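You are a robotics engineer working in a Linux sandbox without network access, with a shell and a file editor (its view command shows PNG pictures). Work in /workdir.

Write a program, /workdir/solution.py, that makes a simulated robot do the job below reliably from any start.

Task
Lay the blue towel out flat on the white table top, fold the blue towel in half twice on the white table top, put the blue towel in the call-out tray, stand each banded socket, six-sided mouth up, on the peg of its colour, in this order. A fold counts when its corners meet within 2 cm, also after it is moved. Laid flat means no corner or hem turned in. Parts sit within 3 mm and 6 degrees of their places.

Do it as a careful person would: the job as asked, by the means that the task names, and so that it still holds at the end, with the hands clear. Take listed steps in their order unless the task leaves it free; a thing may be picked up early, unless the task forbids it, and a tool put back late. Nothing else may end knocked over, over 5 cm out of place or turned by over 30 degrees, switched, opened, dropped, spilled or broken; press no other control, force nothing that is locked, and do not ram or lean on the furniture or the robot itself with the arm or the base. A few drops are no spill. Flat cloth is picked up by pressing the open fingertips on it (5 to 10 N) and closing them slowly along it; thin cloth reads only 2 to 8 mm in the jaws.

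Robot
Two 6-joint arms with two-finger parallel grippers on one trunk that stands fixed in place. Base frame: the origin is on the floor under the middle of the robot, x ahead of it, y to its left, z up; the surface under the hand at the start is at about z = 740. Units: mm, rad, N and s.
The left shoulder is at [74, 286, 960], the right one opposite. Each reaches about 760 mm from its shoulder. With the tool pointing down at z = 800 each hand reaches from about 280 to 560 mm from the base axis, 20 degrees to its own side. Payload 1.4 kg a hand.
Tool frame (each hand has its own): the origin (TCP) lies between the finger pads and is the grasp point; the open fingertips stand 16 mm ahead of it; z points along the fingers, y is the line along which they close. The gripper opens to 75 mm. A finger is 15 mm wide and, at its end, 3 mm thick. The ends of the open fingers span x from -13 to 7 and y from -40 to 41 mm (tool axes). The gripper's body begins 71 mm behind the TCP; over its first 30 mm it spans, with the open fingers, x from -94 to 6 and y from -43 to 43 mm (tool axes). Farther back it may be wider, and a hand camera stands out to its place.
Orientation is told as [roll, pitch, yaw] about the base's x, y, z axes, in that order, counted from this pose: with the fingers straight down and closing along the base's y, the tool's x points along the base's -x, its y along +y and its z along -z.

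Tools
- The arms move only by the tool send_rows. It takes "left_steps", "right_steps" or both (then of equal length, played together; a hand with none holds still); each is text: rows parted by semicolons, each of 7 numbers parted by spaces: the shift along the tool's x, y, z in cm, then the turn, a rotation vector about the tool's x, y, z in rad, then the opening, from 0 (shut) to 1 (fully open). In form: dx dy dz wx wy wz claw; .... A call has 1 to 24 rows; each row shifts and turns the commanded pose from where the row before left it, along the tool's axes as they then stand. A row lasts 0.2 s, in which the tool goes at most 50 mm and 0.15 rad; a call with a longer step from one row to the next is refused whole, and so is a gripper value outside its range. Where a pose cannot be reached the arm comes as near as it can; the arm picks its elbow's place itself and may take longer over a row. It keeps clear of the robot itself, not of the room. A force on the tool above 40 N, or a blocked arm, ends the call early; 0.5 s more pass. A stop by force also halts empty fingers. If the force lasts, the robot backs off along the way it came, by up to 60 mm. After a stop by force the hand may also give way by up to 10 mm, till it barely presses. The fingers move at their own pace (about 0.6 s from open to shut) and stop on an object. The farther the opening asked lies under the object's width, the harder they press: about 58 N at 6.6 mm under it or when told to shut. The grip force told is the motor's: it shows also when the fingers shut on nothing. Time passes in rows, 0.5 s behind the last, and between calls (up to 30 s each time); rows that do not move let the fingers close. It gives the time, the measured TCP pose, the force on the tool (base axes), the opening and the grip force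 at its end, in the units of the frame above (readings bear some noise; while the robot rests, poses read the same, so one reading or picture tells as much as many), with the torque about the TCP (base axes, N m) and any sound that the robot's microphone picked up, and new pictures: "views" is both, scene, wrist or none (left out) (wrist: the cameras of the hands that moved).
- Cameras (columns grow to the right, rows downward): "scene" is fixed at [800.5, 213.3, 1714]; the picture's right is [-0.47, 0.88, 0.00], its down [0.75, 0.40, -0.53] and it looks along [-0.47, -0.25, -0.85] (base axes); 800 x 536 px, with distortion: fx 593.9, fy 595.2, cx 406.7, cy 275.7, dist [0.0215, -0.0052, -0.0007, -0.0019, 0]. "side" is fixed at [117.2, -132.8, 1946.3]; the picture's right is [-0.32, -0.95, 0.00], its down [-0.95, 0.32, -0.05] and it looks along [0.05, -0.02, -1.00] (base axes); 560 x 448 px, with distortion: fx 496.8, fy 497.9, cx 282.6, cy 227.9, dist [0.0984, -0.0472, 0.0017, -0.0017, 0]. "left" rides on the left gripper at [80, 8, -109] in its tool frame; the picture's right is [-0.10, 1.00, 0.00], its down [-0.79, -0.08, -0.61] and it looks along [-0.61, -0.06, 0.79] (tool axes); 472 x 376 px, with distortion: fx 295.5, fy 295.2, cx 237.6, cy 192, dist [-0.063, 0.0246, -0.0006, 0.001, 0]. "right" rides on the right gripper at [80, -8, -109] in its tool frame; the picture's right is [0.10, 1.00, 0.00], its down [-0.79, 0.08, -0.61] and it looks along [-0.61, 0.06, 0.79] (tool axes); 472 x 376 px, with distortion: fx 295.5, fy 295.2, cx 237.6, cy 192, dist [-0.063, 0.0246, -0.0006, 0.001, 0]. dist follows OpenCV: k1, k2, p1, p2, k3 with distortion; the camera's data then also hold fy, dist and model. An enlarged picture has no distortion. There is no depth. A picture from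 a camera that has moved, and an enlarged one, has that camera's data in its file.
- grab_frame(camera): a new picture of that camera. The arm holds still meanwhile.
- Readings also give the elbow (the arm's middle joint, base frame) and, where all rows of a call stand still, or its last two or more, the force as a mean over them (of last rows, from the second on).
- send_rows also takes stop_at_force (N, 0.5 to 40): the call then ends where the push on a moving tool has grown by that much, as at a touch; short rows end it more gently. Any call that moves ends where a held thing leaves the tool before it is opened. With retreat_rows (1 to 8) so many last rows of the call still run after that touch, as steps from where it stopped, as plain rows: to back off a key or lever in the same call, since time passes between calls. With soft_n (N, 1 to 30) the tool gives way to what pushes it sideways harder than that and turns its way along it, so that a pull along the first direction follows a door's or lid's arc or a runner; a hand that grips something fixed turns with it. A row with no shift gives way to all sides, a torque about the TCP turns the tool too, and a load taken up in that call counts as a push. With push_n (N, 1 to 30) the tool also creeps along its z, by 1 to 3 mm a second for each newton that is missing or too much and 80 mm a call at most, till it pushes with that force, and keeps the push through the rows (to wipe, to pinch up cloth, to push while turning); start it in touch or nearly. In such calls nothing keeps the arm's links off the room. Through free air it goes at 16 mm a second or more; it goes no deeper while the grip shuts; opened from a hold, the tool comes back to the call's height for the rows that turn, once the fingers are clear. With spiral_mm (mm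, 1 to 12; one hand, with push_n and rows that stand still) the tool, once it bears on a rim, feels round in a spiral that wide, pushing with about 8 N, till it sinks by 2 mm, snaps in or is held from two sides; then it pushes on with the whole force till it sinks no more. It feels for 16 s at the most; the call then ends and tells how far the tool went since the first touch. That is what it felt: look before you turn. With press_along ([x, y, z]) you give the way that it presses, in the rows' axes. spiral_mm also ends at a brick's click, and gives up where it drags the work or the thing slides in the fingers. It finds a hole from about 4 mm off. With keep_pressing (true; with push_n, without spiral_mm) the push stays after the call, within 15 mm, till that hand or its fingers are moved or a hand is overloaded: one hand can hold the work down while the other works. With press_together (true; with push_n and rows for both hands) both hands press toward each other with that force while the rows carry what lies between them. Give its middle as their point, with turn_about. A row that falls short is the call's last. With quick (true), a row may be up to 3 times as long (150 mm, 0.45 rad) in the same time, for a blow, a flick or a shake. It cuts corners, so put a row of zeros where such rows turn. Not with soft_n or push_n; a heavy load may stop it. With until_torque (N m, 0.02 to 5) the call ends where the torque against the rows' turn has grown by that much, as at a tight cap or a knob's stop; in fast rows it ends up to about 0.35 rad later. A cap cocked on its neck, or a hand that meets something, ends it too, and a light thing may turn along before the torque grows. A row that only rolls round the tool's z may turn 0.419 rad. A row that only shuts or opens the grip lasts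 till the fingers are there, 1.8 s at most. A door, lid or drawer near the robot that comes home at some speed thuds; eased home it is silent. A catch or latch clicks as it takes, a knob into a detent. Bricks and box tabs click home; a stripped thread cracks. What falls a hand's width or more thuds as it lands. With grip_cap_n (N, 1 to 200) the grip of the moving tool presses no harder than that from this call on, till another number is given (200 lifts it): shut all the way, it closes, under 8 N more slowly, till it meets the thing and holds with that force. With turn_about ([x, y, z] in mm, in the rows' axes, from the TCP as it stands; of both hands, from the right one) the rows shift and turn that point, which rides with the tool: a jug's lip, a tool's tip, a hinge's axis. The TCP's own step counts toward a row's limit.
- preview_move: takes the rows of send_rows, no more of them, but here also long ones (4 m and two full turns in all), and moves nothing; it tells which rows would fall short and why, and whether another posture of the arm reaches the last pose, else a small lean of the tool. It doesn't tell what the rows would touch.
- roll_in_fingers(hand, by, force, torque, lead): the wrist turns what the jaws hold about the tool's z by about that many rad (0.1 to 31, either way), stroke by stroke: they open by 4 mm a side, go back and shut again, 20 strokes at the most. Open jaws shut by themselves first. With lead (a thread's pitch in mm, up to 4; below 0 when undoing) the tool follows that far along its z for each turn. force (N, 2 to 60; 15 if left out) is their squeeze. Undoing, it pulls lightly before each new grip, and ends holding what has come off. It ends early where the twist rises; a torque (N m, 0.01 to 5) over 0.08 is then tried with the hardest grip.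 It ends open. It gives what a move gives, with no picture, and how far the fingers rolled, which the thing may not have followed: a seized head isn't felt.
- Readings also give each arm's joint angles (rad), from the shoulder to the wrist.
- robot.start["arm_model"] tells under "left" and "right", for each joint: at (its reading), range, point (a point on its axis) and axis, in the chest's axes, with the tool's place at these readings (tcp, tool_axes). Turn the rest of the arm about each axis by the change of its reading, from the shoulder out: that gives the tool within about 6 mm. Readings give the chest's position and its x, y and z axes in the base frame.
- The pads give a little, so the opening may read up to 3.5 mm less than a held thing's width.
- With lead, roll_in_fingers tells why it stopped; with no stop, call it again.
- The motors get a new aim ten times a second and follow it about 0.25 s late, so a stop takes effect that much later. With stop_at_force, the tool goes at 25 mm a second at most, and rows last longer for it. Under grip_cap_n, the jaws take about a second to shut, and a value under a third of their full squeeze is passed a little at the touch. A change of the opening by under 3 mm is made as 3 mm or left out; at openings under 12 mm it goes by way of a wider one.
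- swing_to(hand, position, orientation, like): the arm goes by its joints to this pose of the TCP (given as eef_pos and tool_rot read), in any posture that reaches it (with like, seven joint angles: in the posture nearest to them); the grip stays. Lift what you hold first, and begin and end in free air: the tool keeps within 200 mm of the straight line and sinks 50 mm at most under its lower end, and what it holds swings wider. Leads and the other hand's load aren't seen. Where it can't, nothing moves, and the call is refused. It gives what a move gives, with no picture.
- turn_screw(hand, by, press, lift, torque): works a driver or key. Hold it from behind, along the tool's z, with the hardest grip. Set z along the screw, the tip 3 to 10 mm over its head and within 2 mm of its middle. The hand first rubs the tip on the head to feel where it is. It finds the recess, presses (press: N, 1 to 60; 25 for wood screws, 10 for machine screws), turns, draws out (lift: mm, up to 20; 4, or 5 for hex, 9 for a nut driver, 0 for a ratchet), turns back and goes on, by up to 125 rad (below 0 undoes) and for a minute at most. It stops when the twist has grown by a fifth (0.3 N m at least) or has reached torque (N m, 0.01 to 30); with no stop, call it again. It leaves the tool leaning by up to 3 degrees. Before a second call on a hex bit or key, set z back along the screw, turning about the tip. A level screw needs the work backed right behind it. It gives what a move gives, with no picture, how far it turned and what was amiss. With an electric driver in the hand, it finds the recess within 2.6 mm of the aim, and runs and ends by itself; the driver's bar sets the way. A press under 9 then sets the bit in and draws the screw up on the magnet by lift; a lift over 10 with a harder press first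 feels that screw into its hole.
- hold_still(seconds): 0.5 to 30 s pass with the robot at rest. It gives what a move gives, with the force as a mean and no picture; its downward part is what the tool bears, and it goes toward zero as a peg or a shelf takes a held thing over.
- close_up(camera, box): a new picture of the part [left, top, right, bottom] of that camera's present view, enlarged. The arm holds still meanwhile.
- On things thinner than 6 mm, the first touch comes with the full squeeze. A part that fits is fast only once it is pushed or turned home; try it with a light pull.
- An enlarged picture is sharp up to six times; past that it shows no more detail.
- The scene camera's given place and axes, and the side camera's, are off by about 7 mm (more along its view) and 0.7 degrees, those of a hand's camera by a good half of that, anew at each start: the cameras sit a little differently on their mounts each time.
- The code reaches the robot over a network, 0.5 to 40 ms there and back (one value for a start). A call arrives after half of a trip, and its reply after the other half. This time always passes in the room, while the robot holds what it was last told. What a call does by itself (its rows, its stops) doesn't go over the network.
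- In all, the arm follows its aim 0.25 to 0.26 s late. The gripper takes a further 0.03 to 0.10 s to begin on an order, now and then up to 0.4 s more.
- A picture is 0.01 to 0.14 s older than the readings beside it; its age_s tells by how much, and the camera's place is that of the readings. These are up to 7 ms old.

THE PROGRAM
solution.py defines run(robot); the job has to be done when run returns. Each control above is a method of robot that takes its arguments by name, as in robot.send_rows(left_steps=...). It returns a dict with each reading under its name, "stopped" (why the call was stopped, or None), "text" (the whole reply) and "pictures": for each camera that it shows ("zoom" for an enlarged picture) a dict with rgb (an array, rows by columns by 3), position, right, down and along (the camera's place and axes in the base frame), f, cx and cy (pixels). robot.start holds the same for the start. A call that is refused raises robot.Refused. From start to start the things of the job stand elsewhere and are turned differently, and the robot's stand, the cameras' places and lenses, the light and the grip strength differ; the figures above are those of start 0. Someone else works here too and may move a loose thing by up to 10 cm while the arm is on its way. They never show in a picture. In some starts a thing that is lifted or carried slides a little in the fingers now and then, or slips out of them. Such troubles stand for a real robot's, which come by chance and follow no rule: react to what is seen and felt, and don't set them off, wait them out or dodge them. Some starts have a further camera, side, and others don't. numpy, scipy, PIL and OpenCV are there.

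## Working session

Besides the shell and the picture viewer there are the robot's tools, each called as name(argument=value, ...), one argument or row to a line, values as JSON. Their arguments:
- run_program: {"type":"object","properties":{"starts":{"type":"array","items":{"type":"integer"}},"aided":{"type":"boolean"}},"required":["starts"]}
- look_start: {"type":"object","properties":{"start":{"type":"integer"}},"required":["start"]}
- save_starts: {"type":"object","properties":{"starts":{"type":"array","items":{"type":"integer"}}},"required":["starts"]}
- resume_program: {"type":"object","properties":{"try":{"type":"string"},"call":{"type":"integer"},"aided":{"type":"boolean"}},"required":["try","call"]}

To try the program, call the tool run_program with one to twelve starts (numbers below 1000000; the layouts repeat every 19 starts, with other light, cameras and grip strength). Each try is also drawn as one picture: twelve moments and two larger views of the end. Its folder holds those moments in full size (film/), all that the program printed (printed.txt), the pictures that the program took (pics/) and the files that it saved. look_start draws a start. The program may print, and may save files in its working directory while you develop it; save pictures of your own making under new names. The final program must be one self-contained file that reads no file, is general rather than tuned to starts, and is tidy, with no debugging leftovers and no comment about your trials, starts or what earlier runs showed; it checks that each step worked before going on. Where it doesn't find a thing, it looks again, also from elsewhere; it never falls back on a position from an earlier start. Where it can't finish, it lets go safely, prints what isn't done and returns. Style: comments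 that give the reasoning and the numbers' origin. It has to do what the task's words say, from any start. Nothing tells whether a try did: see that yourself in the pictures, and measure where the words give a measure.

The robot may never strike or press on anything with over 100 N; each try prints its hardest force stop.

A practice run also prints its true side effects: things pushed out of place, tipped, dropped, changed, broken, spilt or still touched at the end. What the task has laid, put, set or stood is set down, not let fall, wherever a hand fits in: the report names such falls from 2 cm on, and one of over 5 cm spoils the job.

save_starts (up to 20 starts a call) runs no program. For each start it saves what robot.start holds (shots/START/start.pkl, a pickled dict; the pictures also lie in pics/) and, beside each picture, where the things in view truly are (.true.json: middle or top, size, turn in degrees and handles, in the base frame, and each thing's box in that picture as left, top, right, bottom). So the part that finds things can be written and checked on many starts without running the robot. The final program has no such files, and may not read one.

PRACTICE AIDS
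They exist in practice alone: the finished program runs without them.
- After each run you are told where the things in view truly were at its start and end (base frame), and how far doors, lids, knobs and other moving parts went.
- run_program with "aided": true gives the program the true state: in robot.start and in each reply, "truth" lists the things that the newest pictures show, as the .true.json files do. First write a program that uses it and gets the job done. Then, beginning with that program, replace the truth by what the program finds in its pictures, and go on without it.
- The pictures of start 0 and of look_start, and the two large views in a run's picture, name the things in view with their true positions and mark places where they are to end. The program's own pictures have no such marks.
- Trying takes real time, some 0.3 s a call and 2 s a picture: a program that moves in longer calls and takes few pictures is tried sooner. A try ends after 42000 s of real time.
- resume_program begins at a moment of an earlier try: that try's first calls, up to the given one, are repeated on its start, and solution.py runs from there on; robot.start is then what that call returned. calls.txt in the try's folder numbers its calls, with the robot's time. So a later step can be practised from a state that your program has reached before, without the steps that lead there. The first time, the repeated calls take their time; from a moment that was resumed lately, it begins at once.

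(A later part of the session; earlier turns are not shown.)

```bash
cd /workdir && cat src/10_geometry.py src/20_view.py src/30_rig.py
```

```text
import cv2
import numpy as np
from scipy import ndimage
from scipy.optimize import least_squares, linear_sum_assignment
from scipy.spatial.transform import Rotation

HANDS = ('left', 'right')
UP = np.array([0.0, 0.0, 1.0])
TABLE_Z = 740.0  # given in the task


# ----------------------------------------------------------------------------------------------
# Geometry and the arms' kinematics
# ----------------------------------------------------------------------------------------------

def rot(v):
    """Rotation matrix of a rotation vector."""
    return cv2.Rodrigues(np.asarray(v, float))[0]


def rotvec(R):
    return Rotation.from_matrix(R).as_rotvec()


def unit(v):
    v = np.asarray(v, float)
    return v / max(np.linalg.norm(v), 1e-9)


def dist(a, b):
    """Distance on the table, heights left aside."""
    return np.hypot(*np.moveaxis(np.asarray(a, float)[..., :2] - np.asarray(b, float)[..., :2], -1, 0))


def at_height(p, z):
    p = np.asarray(p, float)
    return np.concatenate([p[..., :2], np.broadcast_to(np.asarray(z, float)[..., None], p.shape[:-1] + (1,))], -1)


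def heading(v):
    return np.arctan2(v[1], v[0])


def toward(angle):
    return np.array([np.cos(angle), np.sin(angle), 0.0])


def wrap(angle):
    return (angle + np.pi) % (2 * np.pi) - np.pi


FINGERS_DOWN = np.diag([-1.0, 1.0, -1.0])


def aim(yaw, lean=0.0):
    """Tool axes with the fingers leaning from straight down toward `yaw`; the jaws close level."""
    return rot([0, 0, yaw]) @ rot([0, -lean, 0]) @ FINGERS_DOWN


# Link lengths and joint ranges as robot.start["arm_model"] gives them. The joints are taken as
# base turn, shoulder, elbow, wrist pitch, wrist yaw and roll.
SHOULDER = {'left': np.array([60.0, 300.0, 960.0]), 'right': np.array([60.0, -300.0, 960.0])}
SHOULDER_OUT, UPPER_ARM, FOREARM, FOREARM_BEND, WRIST = 20.0, 264.0, 252.24, 0.2402, 74.0
WRIST_TO_TCP = np.array([43.6, 0.0, 166.5])
JOINT_LOW = np.array([-2.58, -1.535, FOREARM_BEND, -1.535, -1.535, -2.059])
JOINT_HIGH = np.array([2.58, 2.059, 3.054, 1.535, 1.535, 2.059])


def chain(hand, q):
    """Places of shoulder, elbow, wrist pitch, wrist yaw and TCP, and the tool's axes."""
    R = rot([0, 0, q[0]])
    points = [SHOULDER[hand] + R[:, 0] * SHOULDER_OUT]
    for length, pitch in ((UPPER_ARM, q[1]), (FOREARM, q[1] + q[2] - FOREARM_BEND), (WRIST, q[1] + q[2] + q[3])):
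        points.append(points[-1] + length * (np.sin(pitch) * R[:, 0] + np.cos(pitch) * UP))
    R = R @ rot([0, q[1] + q[2] + q[3], 0]) @ rot([-q[4], 0, 0]) @ rot([0, 0, q[5]])
    return np.array(points + [points[-1] + R @ WRIST_TO_TCP]), R


def joints_for(hand, p, R):
    """Closed-form inverse of chain(), elbow up. Out of reach, the elbow comes out past its stop."""
    w = p - R @ WRIST_TO_TCP - SHOULDER[hand]
    turn = heading(w)
    out, side, z = toward(turn), toward(turn + np.pi / 2), R[:, 2]
    pitch = np.arctan2(z @ out, z[2]) % (2 * np.pi)
    r, h = w @ out - SHOULDER_OUT - WRIST * np.sin(pitch), w[2] - WRIST * np.cos(pitch)
    c = (r * r + h * h - UPPER_ARM ** 2 - FOREARM ** 2) / (2 * UPPER_ARM * FOREARM)
    bend = np.arccos(max(c, -1.0)) if c <= 1 else 1 - c
    shoulder = np.arctan2(r, h) - np.arctan2(FOREARM * np.sin(bend), UPPER_ARM + FOREARM * np.cos(bend))
    x0 = out * np.cos(pitch) - UP * np.sin(pitch)
    return np.array([turn, shoulder, bend + FOREARM_BEND, pitch - shoulder - bend - FOREARM_BEND,
                     np.arcsin(np.clip(z @ side, -1, 1)), np.arctan2(R[:, 0] @ np.cross(z, x0), R[:, 0] @ x0)])


class Arm:
    """Converts between what the motors read and where the hand truly is.

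    The task says that the two differ by millimetres and 2 to 6 degrees. That is modelled by a zero
    error of each joint, sag of the three pitch joints in step with the hand's lever about them,
    a shift of the whole arm and an error of the camera's mount. `error` holds these 18 numbers.
    """
    SPREAD = np.r_[0.02, 0.02, 0.02, 0.05, 0.05, 0.05,  # joint zeros, rad
                   0.02, 0.02, 0.02,                    # sag, rad per metre of lever
                   2.0, 2.0, 2.0,                       # shift, mm
                   3.0, 3.0, 4.0, 0.006, 0.006, 0.006]  # mount: "a good half" of 7 mm and 0.7 degrees
    USUAL = np.r_[np.zeros(6), 0.02, 0.02, 0.02, np.zeros(9)]

    def __init__(self, hand, start):
        self.hand = hand
        self.error = self.USUAL.copy()
        p, R = self.read(start)
        view = View(start['pictures'][hand])
        self.mount = R.T @ (view.p - p), R.T @ view.R

    def read(self, reply):
        return (np.array(reply[self.hand + '_eef_pos'], float),
                Rotation.from_euler('xyz', reply[self.hand + '_tool_rot']).as_matrix() @ FINGERS_DOWN)

    def joint_error(self, q, error):
        points, _ = chain(self.hand, q)
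        levers = (points[4] - points[:3]) @ toward(q[0]) / 1000
        return error[:6] + np.r_[0, error[6:9] * levers, 0, 0]

    def true_pose(self, q, error=None):
        error = self.error if error is None else error
        points, R = chain(self.hand, q + self.joint_error(q, error))
        return points[4] + error[9:12], R

    def motor_joints(self, p, R):
        q = joints_for(self.hand, p - self.error[9:12], R)
        return q - self.joint_error(q - self.error[:6], self.error)

    def room(self, p, R):
        """How far (rad) the nearest joint stays from its stop; below zero the pose is out of reach."""
        q = self.motor_joints(p, R)
        return min((q - JOINT_LOW).min(), (JOINT_HIGH - q).min())

    def camera_in_tool(self, error=None):
        error = self.error if error is None else error
        return self.mount[0] + error[12:15], rot(error[15:18]) @ self.mount[1]

    def camera_pose(self, q, error=None):
        p, R = self.true_pose(q, error)
        place, axes = self.camera_in_tool(error)
        return p + R @ place, R @ axes


# ----------------------------------------------------------------------------------------------
# Pictures
# ----------------------------------------------------------------------------------------------

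class View:
    """A picture with its lens and its camera's pose (the reported one, unless another is given)."""

    def __init__(self, picture, p=None, R=None):
        self.picture = picture
        self.rgb = picture['rgb']
        self.size = np.array(self.rgb.shape[1::-1])
        self.focal = np.array([picture['f'], picture.get('fy', picture['f'])])
        self.centre = np.array([picture['cx'], picture['cy']])
        self.lens = np.asarray(picture.get('dist', np.zeros(5)), float)
        if R is None:
            p = np.array(picture['position'], float)
            R = Rotation.from_matrix(np.stack([picture[k] for k in ('right', 'down', 'along')], 1)).as_matrix()
        self.p, self.R = p, R

    def moved(self, step, about):
        """The same picture as if taken from a pose shifted by step[:3] and turned by step[3:]."""
        Q = rot(step[3:])
        return View(self.picture, about + Q @ (self.p - about) + step[:3], Q @ self.R)

    def pixels(self, points):
        d = (np.asarray(points, float) - self.p) @ self.R
        z = np.maximum(d[..., 2], 1.0)
        x, y = d[..., 0] / z, d[..., 1] / z
        if self.lens.any():
            k1, k2, p1, p2, _ = self.lens
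            r2 = np.minimum(x * x + y * y, 1.5)  # the polynomial folds back far outside the picture
            k = 1 + k1 * r2 + k2 * r2 * r2
            x, y = x * k + 2 * p1 * x * y + p2 * (r2 + 2 * x * x), y * k + p1 * (r2 + 2 * y * y) + 2 * p2 * x * y
        return np.stack([x, y], -1) * self.focal + self.centre

    def shows(self, points, border=0):
        uv = self.pixels(points)
        return ((uv >= border) & (uv <= self.size - 1 - border)).all(-1)

    def rays(self, pixels):
        xy = (np.asarray(pixels, float) - self.centre) / self.focal
        if self.lens.any():
            xy = cv2.undistortPoints(xy.reshape(-1, 1, 2), np.eye(3), self.lens).reshape(xy.shape)
        return np.concatenate([xy, np.ones_like(xy[..., :1])], -1) @ self.R.T

    def on_level(self, pixels, z):
        """Where the pixels' rays meet the level plane at height z."""
        d = self.rays(pixels)
        return self.p + d * ((z - self.p[2]) / np.minimum(d[..., 2], -1e-3))[..., None]

    def sample(self, points, image=None):
        """The image's values (colours, unless another image is given) at points; NaN outside."""
        uv = self.pixels(points).astype(np.float32)
        shape = uv.shape[:-1]
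        uv = uv.reshape(shape[0], -1, 2)
        image = np.asarray(self.rgb if image is None else image, np.float32)
        out = cv2.remap(image, uv[..., 0], uv[..., 1], cv2.INTER_LINEAR, borderValue=(np.nan,) * 4)
        return out.reshape(shape + image.shape[2:])


class Plan:
    """A square grid on a level plane, for pictures resampled as seen from straight above."""

    def __init__(self, centre, half, cell):
        self.cell = cell
        self.count = int(2 * half / cell) + 1
        self.origin = np.asarray(centre, float) - [half, half, 0]

    def points(self):
        steps = np.arange(self.count) * self.cell
        x, y = np.meshgrid(steps, steps)
        return self.origin + np.stack([x, y, np.zeros_like(x)], -1)

    def place(self, cells):
        return at_height(np.asarray(cells, float) * self.cell + self.origin[:2], self.origin[2])

    def cells(self, points):
        return (np.asarray(points, float)[..., :2] - self.origin[:2]) / self.cell


# ----------------------------------------------------------------------------------------------
# Moving and looking, in the true frame
# ----------------------------------------------------------------------------------------------

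class GiveUp(Exception):
    """The job cannot be carried on; the text says why."""


FULL_OPENING = 75.0
FINGER_END = np.array([-3.0, 0.0, 16.0])  # middle of the fingers' ends in the tool frame (task)
ROWS_PER_CALL = 24
ROW_TURN = 0.12  # rad a row, under the 0.15 allowed


class Rig:
    """The robot with calibrated poses. A hand's pose is (place of the fingers' end, tool axes)."""

    def __init__(self, robot):
        self.robot = robot
        self.reply = robot.start
        self.arms = {hand: Arm(hand, robot.start) for hand in HANDS}
        self.fixed = {name: View(picture) for name, picture in robot.start['pictures'].items() if name not in HANDS}
        self.lenses = {name: View(picture) for name, picture in robot.start['pictures'].items()}
        self.jaws = {hand: FULL_OPENING for hand in HANDS}

    def call(self, control, **arguments):
        reply = getattr(self.robot, control)(**arguments)
        if 'left_eef_pos' in reply:
            self.reply = reply
        return reply

    def joints(self, hand):
        return joints_for(hand, *self.arms[hand].read(self.reply))

    def pose(self, hand):
        p, R = self.arms[hand].true_pose(self.joints(hand))
        return p + R @ FINGER_END, R

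    def tip(self, hand):
        return self.pose(hand)[0]

    def axes(self, hand):
        return self.pose(hand)[1]

    def opening(self, hand):
        return self.reply[hand + '_opening']

    def joints_at(self, hand, tip, R):
        return self.arms[hand].motor_joints(tip - R @ FINGER_END, R)

    def room(self, hand, tip, R):
        return self.arms[hand].room(tip - R @ FINGER_END, R)

    def leg(self, hand, begin, end, count):
        """Motor joints along a straight line, or along an even joint move if the line leaves the reach."""
        (p0, R0), (p1, R1) = begin, end
        parts = np.arange(1, count + 1) / count
        turn = rotvec(R0.T @ R1)
        line = np.array([self.joints_at(hand, p0 + s * (p1 - p0), R0 @ rot(s * turn)) for s in parts])
        first = self.joints_at(hand, p0, R0)
        jumps = np.abs(np.diff(np.vstack([first, line]), axis=0)).max()
        if (line > JOINT_LOW).all() and (line < JOINT_HIGH).all() and jumps < 0.5:
            return line
        return first + parts[:, None] * (np.clip(line[-1], JOINT_LOW + 0.02, JOINT_HIGH - 0.02) - first)

    def move(self, paths, speed=200.0, rest=0, **options):
        """Leads the hands through their poses together, at `speed` mm a second at most.

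        Each move starts from the measured pose, so what the soft joints fell short of before is
        made good. Returns the last reply; its "stopped" tells if the move ended early.
        """
        paths = {hand: [self.pose(hand)] + list(path) for hand, path in paths.items()}
        poses = {hand: [self.arms[hand].read(self.reply)] for hand in paths}
        for k in range(1, max(map(len, paths.values()))):
            ends = {hand: (path[min(k - 1, len(path) - 1)], path[min(k, len(path) - 1)]) for hand, path in paths.items()}
            count, over = 1, max(max(np.linalg.norm(b[0] - a[0]) / (0.2 * speed),
                                     np.linalg.norm(rotvec(a[1].T @ b[1])) / ROW_TURN) for a, b in ends.values())
            while True:
                count = max(1, int(np.ceil(count * over)))
                legs = {hand: [(points[4], R) for points, R in (chain(hand, q) for q in self.leg(hand, *ends[hand], count))]
                        for hand in paths}
                over = max(max(np.linalg.norm(b[0] - a[0]) / 49, np.linalg.norm(rotvec(a[1].T @ b[1])) / 0.147)
                           for hand in paths for a, b in zip(poses[hand][-1:] + legs[hand], legs[hand]))
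                if over <= 1:
                    break
            for hand in paths:
                poses[hand] += legs[hand]
        rows = {hand: [np.r_[a[1].T @ (b[0] - a[0]) / 10, rotvec(a[1].T @ b[1]), self.jaws[hand] / FULL_OPENING]
                       for a, b in zip(chain_, chain_[1:] + chain_[-1:] * rest)] for hand, chain_ in poses.items()}
        return self.send(rows, **options)

    def send(self, rows, **options):
        count = len(next(iter(rows.values())))
        for first in range(0, count, ROWS_PER_CALL):
            steps = {hand + '_steps': ';'.join(' '.join('%.5f' % v for v in row) for row in part[first:first + ROWS_PER_CALL])
                     for hand, part in rows.items()}
            reply = self.call('send_rows', **steps, **options)
            if reply['stopped']:
                break
        return reply

    def go(self, hand, tip, R=None, **options):
        return self.move({hand: [(np.asarray(tip, float), self.axes(hand) if R is None else R)]}, **options)

    def shift(self, hands, by, **options):
        hands = [hands] if isinstance(hands, str) else hands
        return self.move({hand: [(self.tip(hand) + by, self.axes(hand))] for hand in hands}, **options)

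    def set_jaws(self, hands, openings, **options):
        """One row for each opening (mm) while the hands stand still."""
        hands = [hands] if isinstance(hands, str) else hands
        self.jaws.update({hand: openings[-1] for hand in hands})
        return self.send({hand: [np.r_[np.zeros(6), o / FULL_OPENING] for o in openings] for hand in hands}, **options)

    def camera_pose(self, name):
        if name in HANDS:
            return self.arms[name].camera_pose(self.joints(name))
        return self.fixed[name].p, self.fixed[name].R

    def look(self, name):
        picture = self.call('grab_frame', camera=name)['pictures'][name]
        return View(picture, *self.camera_pose(name))

    def outlook(self, name):
        """The camera's present pose and lens, without taking a picture."""
        return View(self.lenses[name].picture, *self.camera_pose(name))

    def look_at(self, name, points):
        """An enlarged picture that just holds the points, as far as the camera covers them."""
        whole = self.outlook(name)
        uv = np.clip(whole.pixels(points).reshape(-1, 2), 0, whole.size)
        share = np.clip((np.ptp(uv, axis=0) / whole.size).max(), 1 / 6, 1)  # sharp up to six times (task)
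        half = share * whole.size / 2
        middle = np.clip((uv.min(0) + uv.max(0)) / 2, half, whole.size - half)
        box = [int(v) for v in np.r_[middle - half, middle + half]]
        picture = self.call('close_up', camera=name, box=box)['pictures']['zoom']
        return View(picture, *self.camera_pose(name))

    def parked(self, hand):
        """Swung out to its own side, a hand hides nothing of the table from the fixed cameras."""
        yaw = 1.2 if hand == 'left' else -1.2
        return at_height(SHOULDER[hand] + 270 * toward(yaw), 950), aim(yaw)

    def park(self, hands=HANDS):
        away = [hand for hand in hands if np.linalg.norm(self.tip(hand) - self.parked(hand)[0]) > 30]
        if away:
            self.jaws.update({hand: FULL_OPENING for hand in away})
            self.move({hand: self.way_to(hand, *self.parked(hand)) for hand in away}, speed=240)

    def way_to(self, hand, tip, R, over=TABLE_Z + 130):
        """Poses that rise, travel and sink. The default height clears even the crumpled towel.

        The travel keeps on an arc round the shoulder, as a straight line could cut the chest.
        """
        now, R0 = self.pose(hand)
        way = []
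        if now[2] < over - 15:
            way.append(self.within_reach(hand, at_height(now, over), R0))
        a, b = now - SHOULDER[hand], tip - SHOULDER[hand]
        if abs(wrap(heading(b) - heading(a))) > 0.9:
            q = (self.joints_at(hand, *(way[-1] if way else (now, R0)))
                 + self.joints_at(hand, *self.within_reach(hand, at_height(tip, max(over, tip[2])), R))) / 2
            p, middle = self.arms[hand].true_pose(q)
            way.append((p + middle @ FINGER_END, middle))
        if tip[2] < over - 15:
            way.append(self.within_reach(hand, at_height(tip, over), R))
        return way + [(tip, R)]

    def within_reach(self, hand, tip, R):
        """The pose itself, or the same place with the fingers leaning outward as little as needed."""
        axis = np.cross(unit(at_height(tip - SHOULDER[hand], 0)), UP)
        for lean in np.arange(0, 1.5, 0.05):
            if self.room(hand, tip, rot(axis * lean) @ R) > 0.08:
                return tip, rot(axis * lean) @ R
        return tip, R
```

```bash
cd /workdir && cat src/40_rail.py dev/debug.py dev/pc.py dev/p7.py build.sh dev/m.py
```

```text
# ----------------------------------------------------------------------------------------------
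# The tray's peg rail, and calibration on it
# ----------------------------------------------------------------------------------------------

# The rail's frame: origin on the middle disc, x toward the tray's bay, y toward the red end.
# Its measures (mm) and colours were taken from close-ups of the tray.
COLOURS = ('red', 'blue', 'green', 'yellow', 'purple', 'orange', 'white', 'black', 'pink')
DISC_RGB = np.array([(220, 70, 60), (80, 130, 220), (70, 190, 110), (240, 225, 110), (160, 110, 215),
                     (235, 140, 80), (240, 240, 240), (60, 60, 62), (235, 130, 205)], float)
RAIL_GREY = 115.0
RAIL_Z = TABLE_Z + 14.0
PEG_PITCH, PEG_RADIUS, PEG_HEIGHT, DISC_RADIUS = 35.1, 4.5, 14.0, 14.45
STRIP_NEAR, STRIP_FAR = -20.7, -37.0  # the white strip with the numbers
PEGS = np.array([[0.0, (4 - k) * PEG_PITCH, 0.0] for k in range(9)])
TRAY_X, TRAY_Y = (-44.0, 226.0), 165.0
BAY_CENTRE = np.array([125.0, 0.0, TABLE_Z + 4 - RAIL_Z])


class Rail:
    def __init__(self, x, y, yaw):
        self.origin, self.yaw = np.array([x, y, RAIL_Z]), yaw
        self.R = rot([0, 0, yaw])

    def place(self, local):
        return self.origin + np.asarray(local, float) @ self.R.T

    def local(self, points):
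        return (np.asarray(points, float) - self.origin) @ self.R

    def seen_from(self, view):
        """The view with its pose told in the rail's frame."""
        return View(view.picture, self.local(view.p), self.R.T @ view.R)


def chroma(rgb):
    r, g, b = np.moveaxis(rgb, -1, 0)
    return np.stack([r - g, b - g, (r + g + b) / 6], -1).astype(np.float32)


def search_rail(view, around, reach, yaws):
    """Matches a drawing of the rail against the view from above. Returns its score and the rail."""
    cell = 3.0
    plan = Plan(at_height(around, RAIL_Z), reach + 168, cell)
    seen = chroma(np.nan_to_num(view.sample(plan.points()), nan=RAIL_GREY))
    grid = Plan([0, 0, 0], 168, cell).points()
    best = (-1.0, None)
    for yaw in yaws:
        local = grid @ rot([0, 0, yaw])
        drawn = np.full(local.shape, RAIL_GREY)
        drawn[local[..., 0] < STRIP_NEAR] = 215
        for peg, colour in zip(PEGS, DISC_RGB):
            drawn[dist(local, peg) < DISC_RADIUS] = colour
            drawn[dist(local, peg) < PEG_RADIUS] = 50
        inside = (local[..., 0] > STRIP_FAR) & (local[..., 0] < 20) & (np.abs(local[..., 1]) < 158)
        drawn = chroma(drawn)
        drawn = (drawn - drawn[inside].mean(0)) * inside[..., None]
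        score = cv2.matchTemplate(seen, drawn, cv2.TM_CCORR) / (drawn ** 2).sum()
        _, top, _, where = cv2.minMaxLoc(score)
        if top > best[0]:
            best = top, Rail(*plan.place(np.array(where) + 168 / cell)[:2], yaw)
    return best


def rail_outline():
    """Points on the discs' rims and the strip's edge, their normals and the colour step across them."""
    ring = np.array([toward(a) for a in np.linspace(0, 2 * np.pi, 28, endpoint=False)])
    along = np.arange(-150, 151, 6.0)
    points = [peg + DISC_RADIUS * ring for peg in PEGS] + [np.c_[0 * along + STRIP_NEAR, along, 0 * along]]
    normals = [ring] * 9 + [np.tile([-1.0, 0, 0], (len(along), 1))]
    steps = [np.tile(unit(RAIL_GREY - c), (len(ring), 1)) for c in DISC_RGB] + [np.tile(unit([1, 1, 1]), (len(along), 1))]
    return np.vstack(points), np.vstack(normals), np.vstack(steps)


def peak_of(curves, steps):
    """Place (between samples) and height of each curve's highest point."""
    rows = np.arange(len(curves))
    i = np.clip(curves.argmax(1), 1, len(steps) - 2)
    a, b, c = curves[rows, i - 1], curves[rows, i], curves[rows, i + 1]
    return steps[i] + (steps[1] - steps[0]) * np.clip(0.5 * (a - c) / np.minimum(a - 2 * b + c, -1e-6), -1, 1), b


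def fit_rail(view, reaches=(6, 4, 2.5, 1.5), spread=(30, 30, 30, 0.1, 0.1, 0.1)):
    """Refines a view's pose in the rail's frame on the rail's edges.

    Returns the view, its pose's covariance and the number of edge points that fit.
    """
    points, normals, steps = rail_outline()
    zero, spread, total = np.zeros(3), np.array(spread, float), np.zeros(6)
    for reach in reaches:
        across = np.arange(-reach - 1, reach + 1.01, 0.25)
        profile = (view.sample(points[:, None] + normals[:, None] * across[:, None]) * steps[:, None]).sum(-1)
        slope = np.nan_to_num(ndimage.gaussian_filter1d(profile, 2.5, order=1, axis=1))[:, 4:-4]
        offset, strength = peak_of(slope, across[4:-4])
        ok = (strength > 2.0) & (np.abs(offset) < reach - 0.3)
        found = points[ok] + normals[ok] * offset[ok, None]
        pixels = view.pixels(found)
        tangent = view.pixels(found + 0.5 * np.cross(UP, normals[ok])) - pixels
        normal = tangent[:, ::-1] * [1, -1] / np.maximum(np.linalg.norm(tangent, axis=1, keepdims=True), 1e-9)
        grain = max(0.4, 0.3 * view.focal[0] / np.linalg.norm(view.p))  # 0.4 px, or 0.3 mm if that is more

        def misfit(step):
            off = ((view.moved(step, zero).pixels(points[ok]) - pixels) * normal).sum(1) / grain
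            return np.r_[off, (total + step) / spread]

        fit = least_squares(misfit, np.zeros(6), loss='soft_l1' if reach > 3 else 'cauchy', x_scale=spread)
        view, total = view.moved(fit.x, zero), total + fit.x
    return view, np.linalg.inv(fit.jac.T @ fit.jac + np.diag(spread ** -2)), int((np.abs(fit.fun[:-6]) < 1.5).sum())


FINGER_APEX = np.array([[6.0, -39.3, 16.0], [6.0, 39.3, 16.0]])  # the open fingers' corner nearest the camera


def find_finger_apexes(views, expected):
    """The fingers ride with the camera, so their outline is the edge that all of its pictures share."""
    # Outline of the finger on the picture's left, in px from its apex; the other is its mirror image.
    outline = np.array([(-17.7, 20), (-2.5, 1), (-1, 0), (1.5, 0), (3.3, 1), (4.6, 4), (7.2, 20)])
    apexes = []
    for (u, v), mirror in zip(np.round(expected).astype(int), (1, -1)):
        kernel = np.zeros((2, 45 * 8, 45 * 8), np.float32)
        for a, b in zip(outline, outline[1:]):
            outward = unit((b - a)[::-1] * [1, -1]) * [mirror, 1]
            for point in np.linspace(a, b, 8 * int(np.linalg.norm(b - a)), endpoint=False) * [mirror, 1]:
                column, row = np.round(8 * (point + 22.5)).astype(int)
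                kernel[:, row, column] += outward * (3 if point[1] < 4 else 1)
        kernel = kernel.reshape(2, 45, 8, 45, 8).sum((2, 4))
        patches = np.log(20.0 + np.array([view.rgb[v - 34:v + 35, u - 34:u + 35].mean(-1) for view in views]))
        slopes = [np.median(ndimage.gaussian_filter(patches, (0, 0.8, 0.8), order), 0) for order in ((0, 0, 1), (0, 1, 0))]
        score = sum(cv2.matchTemplate(s.astype(np.float32), k, cv2.TM_CCORR) for s, k in zip(slopes, kernel))
        row, column = np.unravel_index(score.argmax(), score.shape)
        steps = np.arange(-12.0, 13)  # the rail alone gives the mount to some 3 mm, or 7 px
        apexes.append([u + peak_of(score[None, row], steps)[0][0], v + peak_of(score.T[None, column], steps)[0][0]])
    return np.array(apexes)


class Calibration:
    """Brings both arms and the fixed cameras into one frame by pictures of the rail."""
    FIXED_SPREAD = np.r_[7.0, 7.0, 10.0, 0.01, 0.01, 0.01]  # in the camera's axes: 7 mm, 0.7 degrees (task)
    # What the arm's model leaves unexplained in one picture: play in the joints, noise of the readings.
    SLACK = np.diag(np.r_[0.7, 0.7, 0.7, 0.004, 0.004, 0.004] ** 2)

    def __init__(self, rig):
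        self.rig = rig
        self.rail = None
        self.reported = dict(rig.fixed)
        self.sightings = []
        self.apexes = {}

    def run(self):
        self.rig.park()
        self.rail = self.locate_rail()
        for name in self.rig.fixed:
            corners = self.rail.place([(x, y, 0) for x in (-70, 50) for y in (-190, 190)])
            self.add(name, self.rig.look_at(name, corners))
        for hand in HANDS:
            self.calibrate(hand)

    def locate_rail(self):
        """Searches the fixed cameras' pictures, then those of the hands from a few places."""
        def views():
            for name in self.rig.fixed:
                yield self.rig.look(name)
            for hand, yaw in (('left', 0.2), ('left', -0.5), ('right', 0.5), ('right', -0.2)):
                self.rig.move({hand: self.rig.way_to(hand, at_height(SHOULDER[hand] + 260 * toward(yaw), 990), aim(yaw, 0.2))})
                yield self.rig.look(hand)
                self.rig.park()

        for view in views():
            score, rail = search_rail(view, [450, 0, 0], 700, np.radians(np.arange(-180, 180, 5)))
            if score > 0.3:
                _, rail = search_rail(view, rail.origin, 30, rail.yaw + np.radians(np.arange(-4, 5)))
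                if fit_rail(rail.seen_from(view))[2] > 100:
                    return rail
        raise GiveUp('the tray with its pegs was not found')

    def add(self, name, view):
        """Notes where the view shows the rail, if it shows enough of it."""
        score, rail = search_rail(view, self.rail.origin, 90, self.rail.yaw + np.radians(np.arange(-12, 13, 1.5)))
        fitted, covariance, count = fit_rail(rail.seen_from(view))
        if score < 0.2 or count < 120:
            return False
        joints = self.rig.joints(name) if name in HANDS else None
        self.sightings.append((name, joints, fitted, np.linalg.inv(np.linalg.cholesky(4 * covariance + self.SLACK))))
        return True

    def postures(self, hand):
        """Poses that see the rail and differ in each wrist joint and in the arm's stretch."""
        bearing = heading(self.rail.origin - SHOULDER[hand])
        for yaw, lean, tilt, far in ((0.0, 0.1, 0.0, 0), (0.7, 0.0, 0.0, 60), (0.5, 0.55, 0.3, 0), (0.0, 0.75, 0.0, 0),
                                     (-0.5, 0.45, -0.3, 40), (-0.8, -0.1, 0.0, 0), (0.0, -0.25, 0.0, 90),
                                     (0.3, 0.3, -0.25, 100), (-0.3, 0.6, 0.25, 80)):
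            choices = []
            for more in np.arange(0, 0.75, 0.15):
                for turn in (1.0, 0.6, 0.3):
                    R = aim(bearing + yaw * turn, lean + more) @ rot([tilt, 0, 0])
                    sight = R @ unit([-0.4, 0, 0.94])  # through the part of the picture that is clear of the fingers
                    for span in np.arange(250.0, 520, 30):
                        camera = self.rail.origin - sight * (span + far)
                        tip = camera + R @ (FINGER_END - self.rig.arms[hand].mount[0])
                        if min(tip[2], camera[2] - 40) > TABLE_Z + 135 and min(camera[0], tip[0] - 40) > 190 \
                                and self.rig.room(hand, tip, R) > 0.15:
                            choices.append((span + 300 * more - 200 * turn, tip, R))
                            break
            if choices:
                yield min(choices, key=lambda choice: choice[0])[1:]

    def calibrate(self, hand):
        rig, views, good = self.rig, [], 0
        for pose in self.postures(hand):
            rig.move({hand: rig.way_to(hand, *pose)}, speed=240, rest=1)
            views.append(rig.look(hand))
            if self.add(hand, views[-1]):
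                good += 1
                self.solve()
            if good == 7:
                break
        if good < 3:
            raise GiveUp('the %s hand could not be calibrated on the peg rail' % hand)
        lens = View(views[0].picture, *rig.arms[hand].camera_in_tool())
        self.apexes[hand] = find_finger_apexes(views, lens.pixels(FINGER_APEX))
        self.solve()
        rig.park([hand])

    def fixed_pose(self, name, error):
        view = self.reported[name]
        return view.p + view.R @ error[:3], view.R @ rot(error[3:])

    def solve(self):
        arms, names = self.rig.arms, list(self.reported)
        usual = np.r_[self.rail.origin[:2], self.rail.yaw, Arm.USUAL, Arm.USUAL, np.zeros(6 * len(names))]
        spread = np.r_[100, 100, 0.3, Arm.SPREAD, Arm.SPREAD, np.tile(self.FIXED_SPREAD, len(names))]

        def unpack(x):
            parts = np.split(usual + x * spread, np.cumsum([3, 18, 18] + [6] * len(names))[:-1])
            return Rail(*parts[0]), dict(zip(HANDS + tuple(names), parts[1:]))

        def misfit(x):
            rail, errors = unpack(x)
            out = [x]
            for name, joints, fitted, weight in self.sightings:
                p, R = arms[name].camera_pose(joints, errors[name]) if name in HANDS else self.fixed_pose(name, errors[name])
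                Q = rail.R.T @ R @ fitted.R.T
                off = weight @ np.r_[rail.local(p) - Q @ fitted.p, cv2.Rodrigues(Q)[0].ravel()]
                out.append(off / (1 + (off @ off) / 25) ** 0.25)  # a false sighting must not rule the fit
            for hand, apexes in self.apexes.items():
                lens = View(self.rig.lenses[hand].picture, *arms[hand].camera_in_tool(errors[hand]))
                off = (lens.pixels(FINGER_APEX) - apexes) / 0.8
                out.append((off / (1 + (off * off).sum(1, keepdims=True) / 9) ** 0.25).ravel())
            return np.concatenate(out)

        self.rail, errors = unpack(least_squares(misfit, np.zeros(len(usual)), max_nfev=15).x)
        for hand in HANDS:
            arms[hand].error = errors[hand]
        for name in names:
            self.rig.fixed[name] = View(self.reported[name].picture, *self.fixed_pose(name, errors[name]))


# ---- dev only ----
import time, pickle
np.set_printoptions(suppress=True, linewidth=200)
def fmt(a, n=0):
    a = np.round(np.asarray(a, float), n)
    return str((a.astype(int) if n == 0 else a).tolist()).replace(' ', '')
import builtins
_log = open('log.txt', 'w') if __name__ != 'offline' else None
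def print(*a, loud=False, **k):
    builtins.print(*a, file=_log, flush=True, **k)
    if loud: builtins.print(*a, **k)
class Dbg:
    cal = None
    truth = {}; n = 0; verbose = True; views = []; t0 = time.time(); rig = None
_call = Rig.call
def _dcall(self, control, **a):
    t = time.time(); r = _call(self, control, **a); Dbg.n += 1; Dbg.rig = self
    for th in r.get('truth') or []:
        Dbg.truth[th['name'] + ('_bay' if th['name'] == 'call-out tray' and 'top' in th else '')] = th
    if control == 'send_rows' and (Dbg.verbose or r['stopped']):
        hs = [h for h in HANDS if h + '_steps' in a]
        print('  #%d t%.0f' % (Dbg.n, r['clock']), 'r%d' % (a[hs[0] + '_steps'].count(';') + 1), ' | '.join('%s %s F%s o%.1f g%.0f' % (h[0], fmt(self.tip(h)), fmt(r[h + '_force']), r[h + '_opening'], r[h + '_gripper_force']) for h in hs), (r['stopped'] or '')[:110])
    return r
Rig.call = _dcall
def _keep(f):
    def g(self, name, *a):
        v = f(self, name, *a)
        Dbg.views.append(dict(n=Dbg.n, name=name, p=v.p, R=v.R, pic={k: x for k, x in v.picture.items() if k != 'rgb'}, poses={h: self.pose(h) for h in HANDS}, truth=dict(Dbg.truth), corners=true_corners(False) if Dbg.cal and Dbg.cal.rail and 'call-out tray_bay' in Dbg.truth else None, opening={h: self.opening(h) for h in HANDS}))
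        v.n = Dbg.n; cv2.imwrite('v%03d_%s.png' % (Dbg.n, name), v.rgb[..., ::-1])
        pickle.dump(Dbg.views, open('views.pkl', 'wb'))
        return v
    return g
Rig.look = _keep(Rig.look); Rig.look_at = _keep(Rig.look_at)
def true_corners(show=True):
    t = Dbg.truth.get('blue towel')
    if t is None: return None
    c = mine(t['own_corners'])
    if show: print('     towel', fmt(c), t['lies_open'], 'top', t['top_z'])
    return c
def mine(p):
    T = Dbg.truth['call-out tray_bay']; Q = rot([0, 0, np.radians(T['yaw'] + 90)])
    return Dbg.cal.rail.place((np.asarray(p, float) - T['top']) @ Q + BAY_CENTRE)
_ci = Calibration.__init__
def _dci(self, rig):
    _ci(self, rig); Dbg.cal = self
    for th in rig.robot.start.get('truth') or []:
        Dbg.truth[th['name'] + ('_bay' if th['name'] == 'call-out tray' and 'top' in th else '')] = th
Calibration.__init__ = _dci
def save_state(rig, cal, **more):
    pickle.dump(dict(arms={h: (a.error, a.mount) for h, a in rig.arms.items()}, fixed={n: (v.picture, v.p, v.R) for n, v in rig.fixed.items()},
        lenses={n: v.picture for n, v in rig.lenses.items()}, rail=(*cal.rail.origin[:2], cal.rail.yaw), truth=Dbg.truth, **more), open('state.pkl', 'wb'))
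def load_state(robot, path, n=0):
    s = pickle.load(open(path, 'rb'))
    rig = Rig.__new__(Rig); rig.robot = robot; rig.reply = robot.start; rig.arms = {}
    for h in HANDS:
        a = Arm.__new__(Arm); a.hand = h; a.error, a.mount = s['arms'][h]; rig.arms[h] = a
    rig.fixed = {n: View(*v) for n, v in s['fixed'].items()}; rig.lenses = {n: View(p) for n, p in s['lenses'].items()}
    if robot.start is not None and 'left_opening' in robot.start:
        rig.jaws = {h: 0.0 if robot.start[h + '_gripper_force'] > 3 else robot.start[h + '_opening'] for h in HANDS}
    Dbg.truth.update(s.get('truth', {})); cal = Calibration(rig); cal.rail = Rail(*s['rail']); Dbg.n = n; Dbg.rig = rig
    pickle.dump(s, open('state.pkl', 'wb'))
    return rig, cal, s
def blue_mask(view):
    rgb = cv2.GaussianBlur(view.rgb.astype(np.float32), (0, 0), 0.8) + 4
    r, g, b = np.moveaxis(rgb, -1, 0)
    return (np.log(b / r) > 0.3) & (np.log(b / g) > 0.15)
def footprint(view, centre, half=330, z=742):
    plan = Plan(at_height(centre, z), half, 1.5)
    m = np.nan_to_num(view.sample(plan.points(), blue_mask(view))) > 0.5
    m = ndimage.binary_opening(m, iterations=2)
    lab, n = ndimage.label(m); m = lab == np.bincount(lab[lab > 0]).argmax()
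    return plan, ndimage.binary_fill_holes(m)
def box(c, r, z0=740, z1=760): return [(c[0] + a, c[1] + b, z) for a in (-r, r) for b in (-r, r) for z in (z0, z1)]
def best_aim(rig, hand, tip, yaws, leans=np.arange(0, 1.1, 0.05), up=60):
    for lean in leans:
        for yaw in yaws:
            R = aim(yaw, lean)
            if min(rig.room(hand, tip, R), rig.room(hand, tip + UP * up, R)) > 0.15: return R
def pinch(rig, hand, tip, R, o=26, look=False, force=6):
    rig.jaws[hand] = o
    rig.move({hand: rig.way_to(hand, at_height(tip, TABLE_Z + 12), R)})
    if look: rig.look(hand)
    down = [float(v) for v in R.T @ -UP]
    rig.set_jaws(hand, [o] * 6, push_n=force, press_along=down)
    gs = list(np.linspace(o, 0, 6))[1:] + [0]
    r = rig.set_jaws(hand, gs, push_n=force, press_along=down)
    if r['stopped']: rig.set_jaws(hand, [0, 0], push_n=force, press_along=down)
    if look: rig.look(hand)
def release(rig, hands, o=30):
    rig.set_jaws(hands, [o]); rig.shift(hands, UP * 60)
def run(robot):
    rig = Rig(robot); cal = Calibration(rig); Dbg.verbose = False
    cal.run(); save_state(rig, cal); Dbg.verbose = True; print('calibrated at', Dbg.n)
    c = true_corners(); mid = c.mean(0)
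    h = 'right'; S = SHOULDER[h]
    rig.move({h: rig.way_to(h, at_height(mid - 90 * unit(at_height(mid - S, 0)), 1000), aim(heading(mid - S), 0.0))})
    v = rig.look(h); plan, m = footprint(v, mid)
    inner = plan.place(np.argwhere(ndimage.distance_transform_edt(m) * plan.cell > 18)[:, ::-1])
    tip = inner[dist(inner, c[2]).argmin()]
    pinch(rig, h, tip, best_aim(rig, h, tip, [heading(tip - S)]), look=True)
    rig.shift(h, UP * 80); true_corners()
    u, w = cal.rail.R[:, 0], cal.rail.R[:, 1]
    A = at_height(cal.rail.place([80, -330, 0]), 1200)
    rig.move({h: [rig.within_reach(h, at_height(tip, 950), rig.axes(h)), (A, aim(heading(A - S), 1.2))]}, rest=3)
    rig.look('scene'); true_corners()
    B = at_height(A - 400 * w + 60 * u, 752)
    rig.move({h: [(A - 20 * w - UP * 70, aim(heading(A - S), 1.0)), (B, aim(heading(B - S), 0.1))]}, speed=160)
    release(rig, h); rig.park()
    v = rig.look_at('scene', box((A + B) / 2, 270)); c = true_corners()
    print('laid at', Dbg.n)
    k = dist(c, B).argmax(); plan, m = footprint(v, (A + B) / 2)
    near = plan.place(np.argwhere(m)[:, ::-1]); near = near[dist(near, c[k]) < 50]
    d = unit(at_height(near.mean(0) - c[k], 0)); tip = c[k] + 24 * d
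    h = 'left' if dist(tip, SHOULDER['left']) < 620 else 'right'; S = SHOULDER[h]; o = 'right' if h == 'left' else 'left'
    yaws = sorted([heading(d), heading(-d)], key=lambda y: abs(wrap(y - heading(tip - S))))
    pinch(rig, h, tip, best_aim(rig, h, tip, yaws[:1]), look=True)
    rig.shift(h, UP * 50); rig.look(h); true_corners()
    A = at_height(tip, 1260) - 40 * unit(at_height(tip - S, 0))
    rig.move({h: [rig.within_reach(h, at_height(tip, 950), rig.axes(h)), (A, aim(heading(A - S), 1.35))]}, rest=3)
    print('hung at', Dbg.n)
    S = SHOULDER[o]; y = heading(A - S)
    for dy in (0, -0.5, 0.5):
        R = aim(y + dy, 1.1); p = at_height(A - 240 * toward(y + dy), 1000)
        if rig.room(o, p, R) > 0.05 and p[0] > 130:
            rig.move({o: rig.way_to(o, p, R)}); rig.look(o); true_corners()
    rig.look_at('scene', box(A, 120, 760, 1260)); true_corners()
#!/bin/bash
# build.sh            -> final program;  build.sh dev/x.py -> with debug hooks and that run()
cd /workdir
if [ -z "$1" ]; then cat src/[0-9]*.py > solution.py; else cat src/[0-9]*.py dev/debug.py "$@" > solution.py; fi
python3 -c "import ast;ast.parse(open('solution.py').read())"
cat src/[0-9]*.py > dev/core.py
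#!/usr/bin/env python3
"""montage: m.py out cols width files..."""
import sys, os
from PIL import Image, ImageDraw
out, cols, w = sys.argv[1], int(sys.argv[2]), int(sys.argv[3])
ims = [(f, Image.open(f).convert('RGB')) for f in sys.argv[4:]]
ims = [(f, i.resize((w, int(i.height * w / i.width)), Image.LANCZOS)) for f, i in ims]
rows = [ims[k:k + cols] for k in range(0, len(ims), cols)]
H = [max(i.height for _, i in r) for r in rows]
W = Image.new('RGB', (w * cols, sum(H))); d = ImageDraw.Draw(W); y = 0
for r, h in zip(rows, H):
    for k, (f, i) in enumerate(r):
        W.paste(i, (k * w, y)); t = os.path.basename(f)[:-4]
        d.rectangle([k * w, y, k * w + 6 * len(t) + 4, y + 11], fill=(0, 0, 0)); d.text((k * w + 2, y), t, fill=(255, 255, 0))
    y += h
W.save(out)
```

```bash
cd /workdir && cat runs/009_start7/log.txt | cut -c1-220; ls runs/009_start7 runs/009_start7/film; python3 dev/m.py tmp/a.png 3 560 $(ls runs/009_start7/v0[4-9]*.png | tail -12)
```

```text
calibrated at 34
     towel [[521,-193,741],[436,-250,741],[255,-317,741],[353,-186,741]] 0.2 top 832.0
  #35 t64 r12 r [306,-254,999] F[-4,-1,-3] o75.1 g0 
  #37 t66 r7 r [272,-289,755] F[-1,0,2] o26.1 g0 
  #39 t68 r6 r [271,-289,746] F[0,1,0] o26.1 g0 
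  #40 t70 r6 r [268,-289,741] F[0,0,8] o1.7 g54 
  #42 t71 r2 r [269,-289,818] F[0,-1,-3] o1.7 g54 
     towel [[514,-191,742],[436,-251,741],[227,-282,777],[320,-189,741]] 0.21 top 834.0
  #43 t75 r16 r [414,-269,1200] F[1,0,2] o1.7 g54 
     towel [[460,-244,800],[464,-293,869],[408,-290,1147],[404,-259,1012]] 0.08 top 1226.0
  #45 t80 r20 r [186,-597,750] F[-2,4,1] o1.4 g54 
  #46 t81 r1 r [186,-597,750] F[0,1,0] o30.4 g0 
  #47 t82 r2 r [186,-596,809] F[1,0,-2] o30.4 g0 
  #48 t83 r4 r [159,-552,953] F[0,0,-3] o75.1 g0 
     towel [[399,-274,741],[432,-384,741],[168,-553,749],[259,-451,764]] 0.37 top 786.0
laid at 49
  #50 t89 r24 r [393,-298,790] F[0,0,1] o26.1 g0 
  #51 t90 r1 r [391,-298,750] F[2,1,1] o26.1 g0 
  #53 t91 r6 r [390,-299,739] F[1,2,8] o26.1 g0 
  #54 t95 r6 r [392,-302,738] F[-1,1,10] o1.4 g54 
  #56 t96 r2 r [391,-300,786] F[-3,0,-1] o1.4 g54 
     towel [[395,-284,803],[433,-383,741],[168,-553,749],[259,-451,764]] 0.37 top 803.0
  #58 t101 r22 r [349,-297,1257] F[0,0,0] o1.4 g54 
hung at 58
  #59 t106 r23 l [250,-84,1000] F[0,1,2] o75.1 g0 
     towel [[333,-296,1278],[391,-352,1004],[411,-340,760],[357,-216,866]] 0.09 top 1278.0
  #61 t107 r5 l [363,-57,1003] F[-5,3,-2] o75.1 g0 
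     towel [[333,-296,1278],[390,-352,1004],[411,-340,760],[357,-216,866]] 0.09 top 1278.0
  #63 t110 r9 l [157,-161,1002] F[1,5,-2] o75.1 g0 
     towel [[333,-296,1278],[391,-351,1004],[412,-338,760],[355,-216,866]] 0.09 top 1278.0
     towel [[333,-296,1278],[392,-351,1004],[411,-338,760],[355,-216,866]] 0.09 top 1278.0
runs/009_start7:
calls.txt
film
film.png
log.txt
pics
printed.txt
solution.py
state.pkl
v002_scene.png
v003_scene.png
v004_side.png
v006_left.png
v008_left.png
v010_left.png
v012_left.png
v014_left.png
v016_left.png
v018_left.png
v021_right.png
v023_right.png
v025_right.png
v027_right.png
v029_right.png
v031_right.png
v033_right.png
v036_right.png
v038_right.png
v041_right.png
v044_scene.png
v049_scene.png
v052_right.png
v055_right.png
v057_right.png
v060_left.png
v062_left.png
v064_left.png
v065_scene.png
views.pkl

runs/009_start7/film:
00_0s.png
01_11s.png
02_17s.png
03_31s.png
04_44s.png
05_50s.png
06_68s.png
07_75s.png
08_81s.png
09_95s.png
10_101s.png
11_110s.png
```

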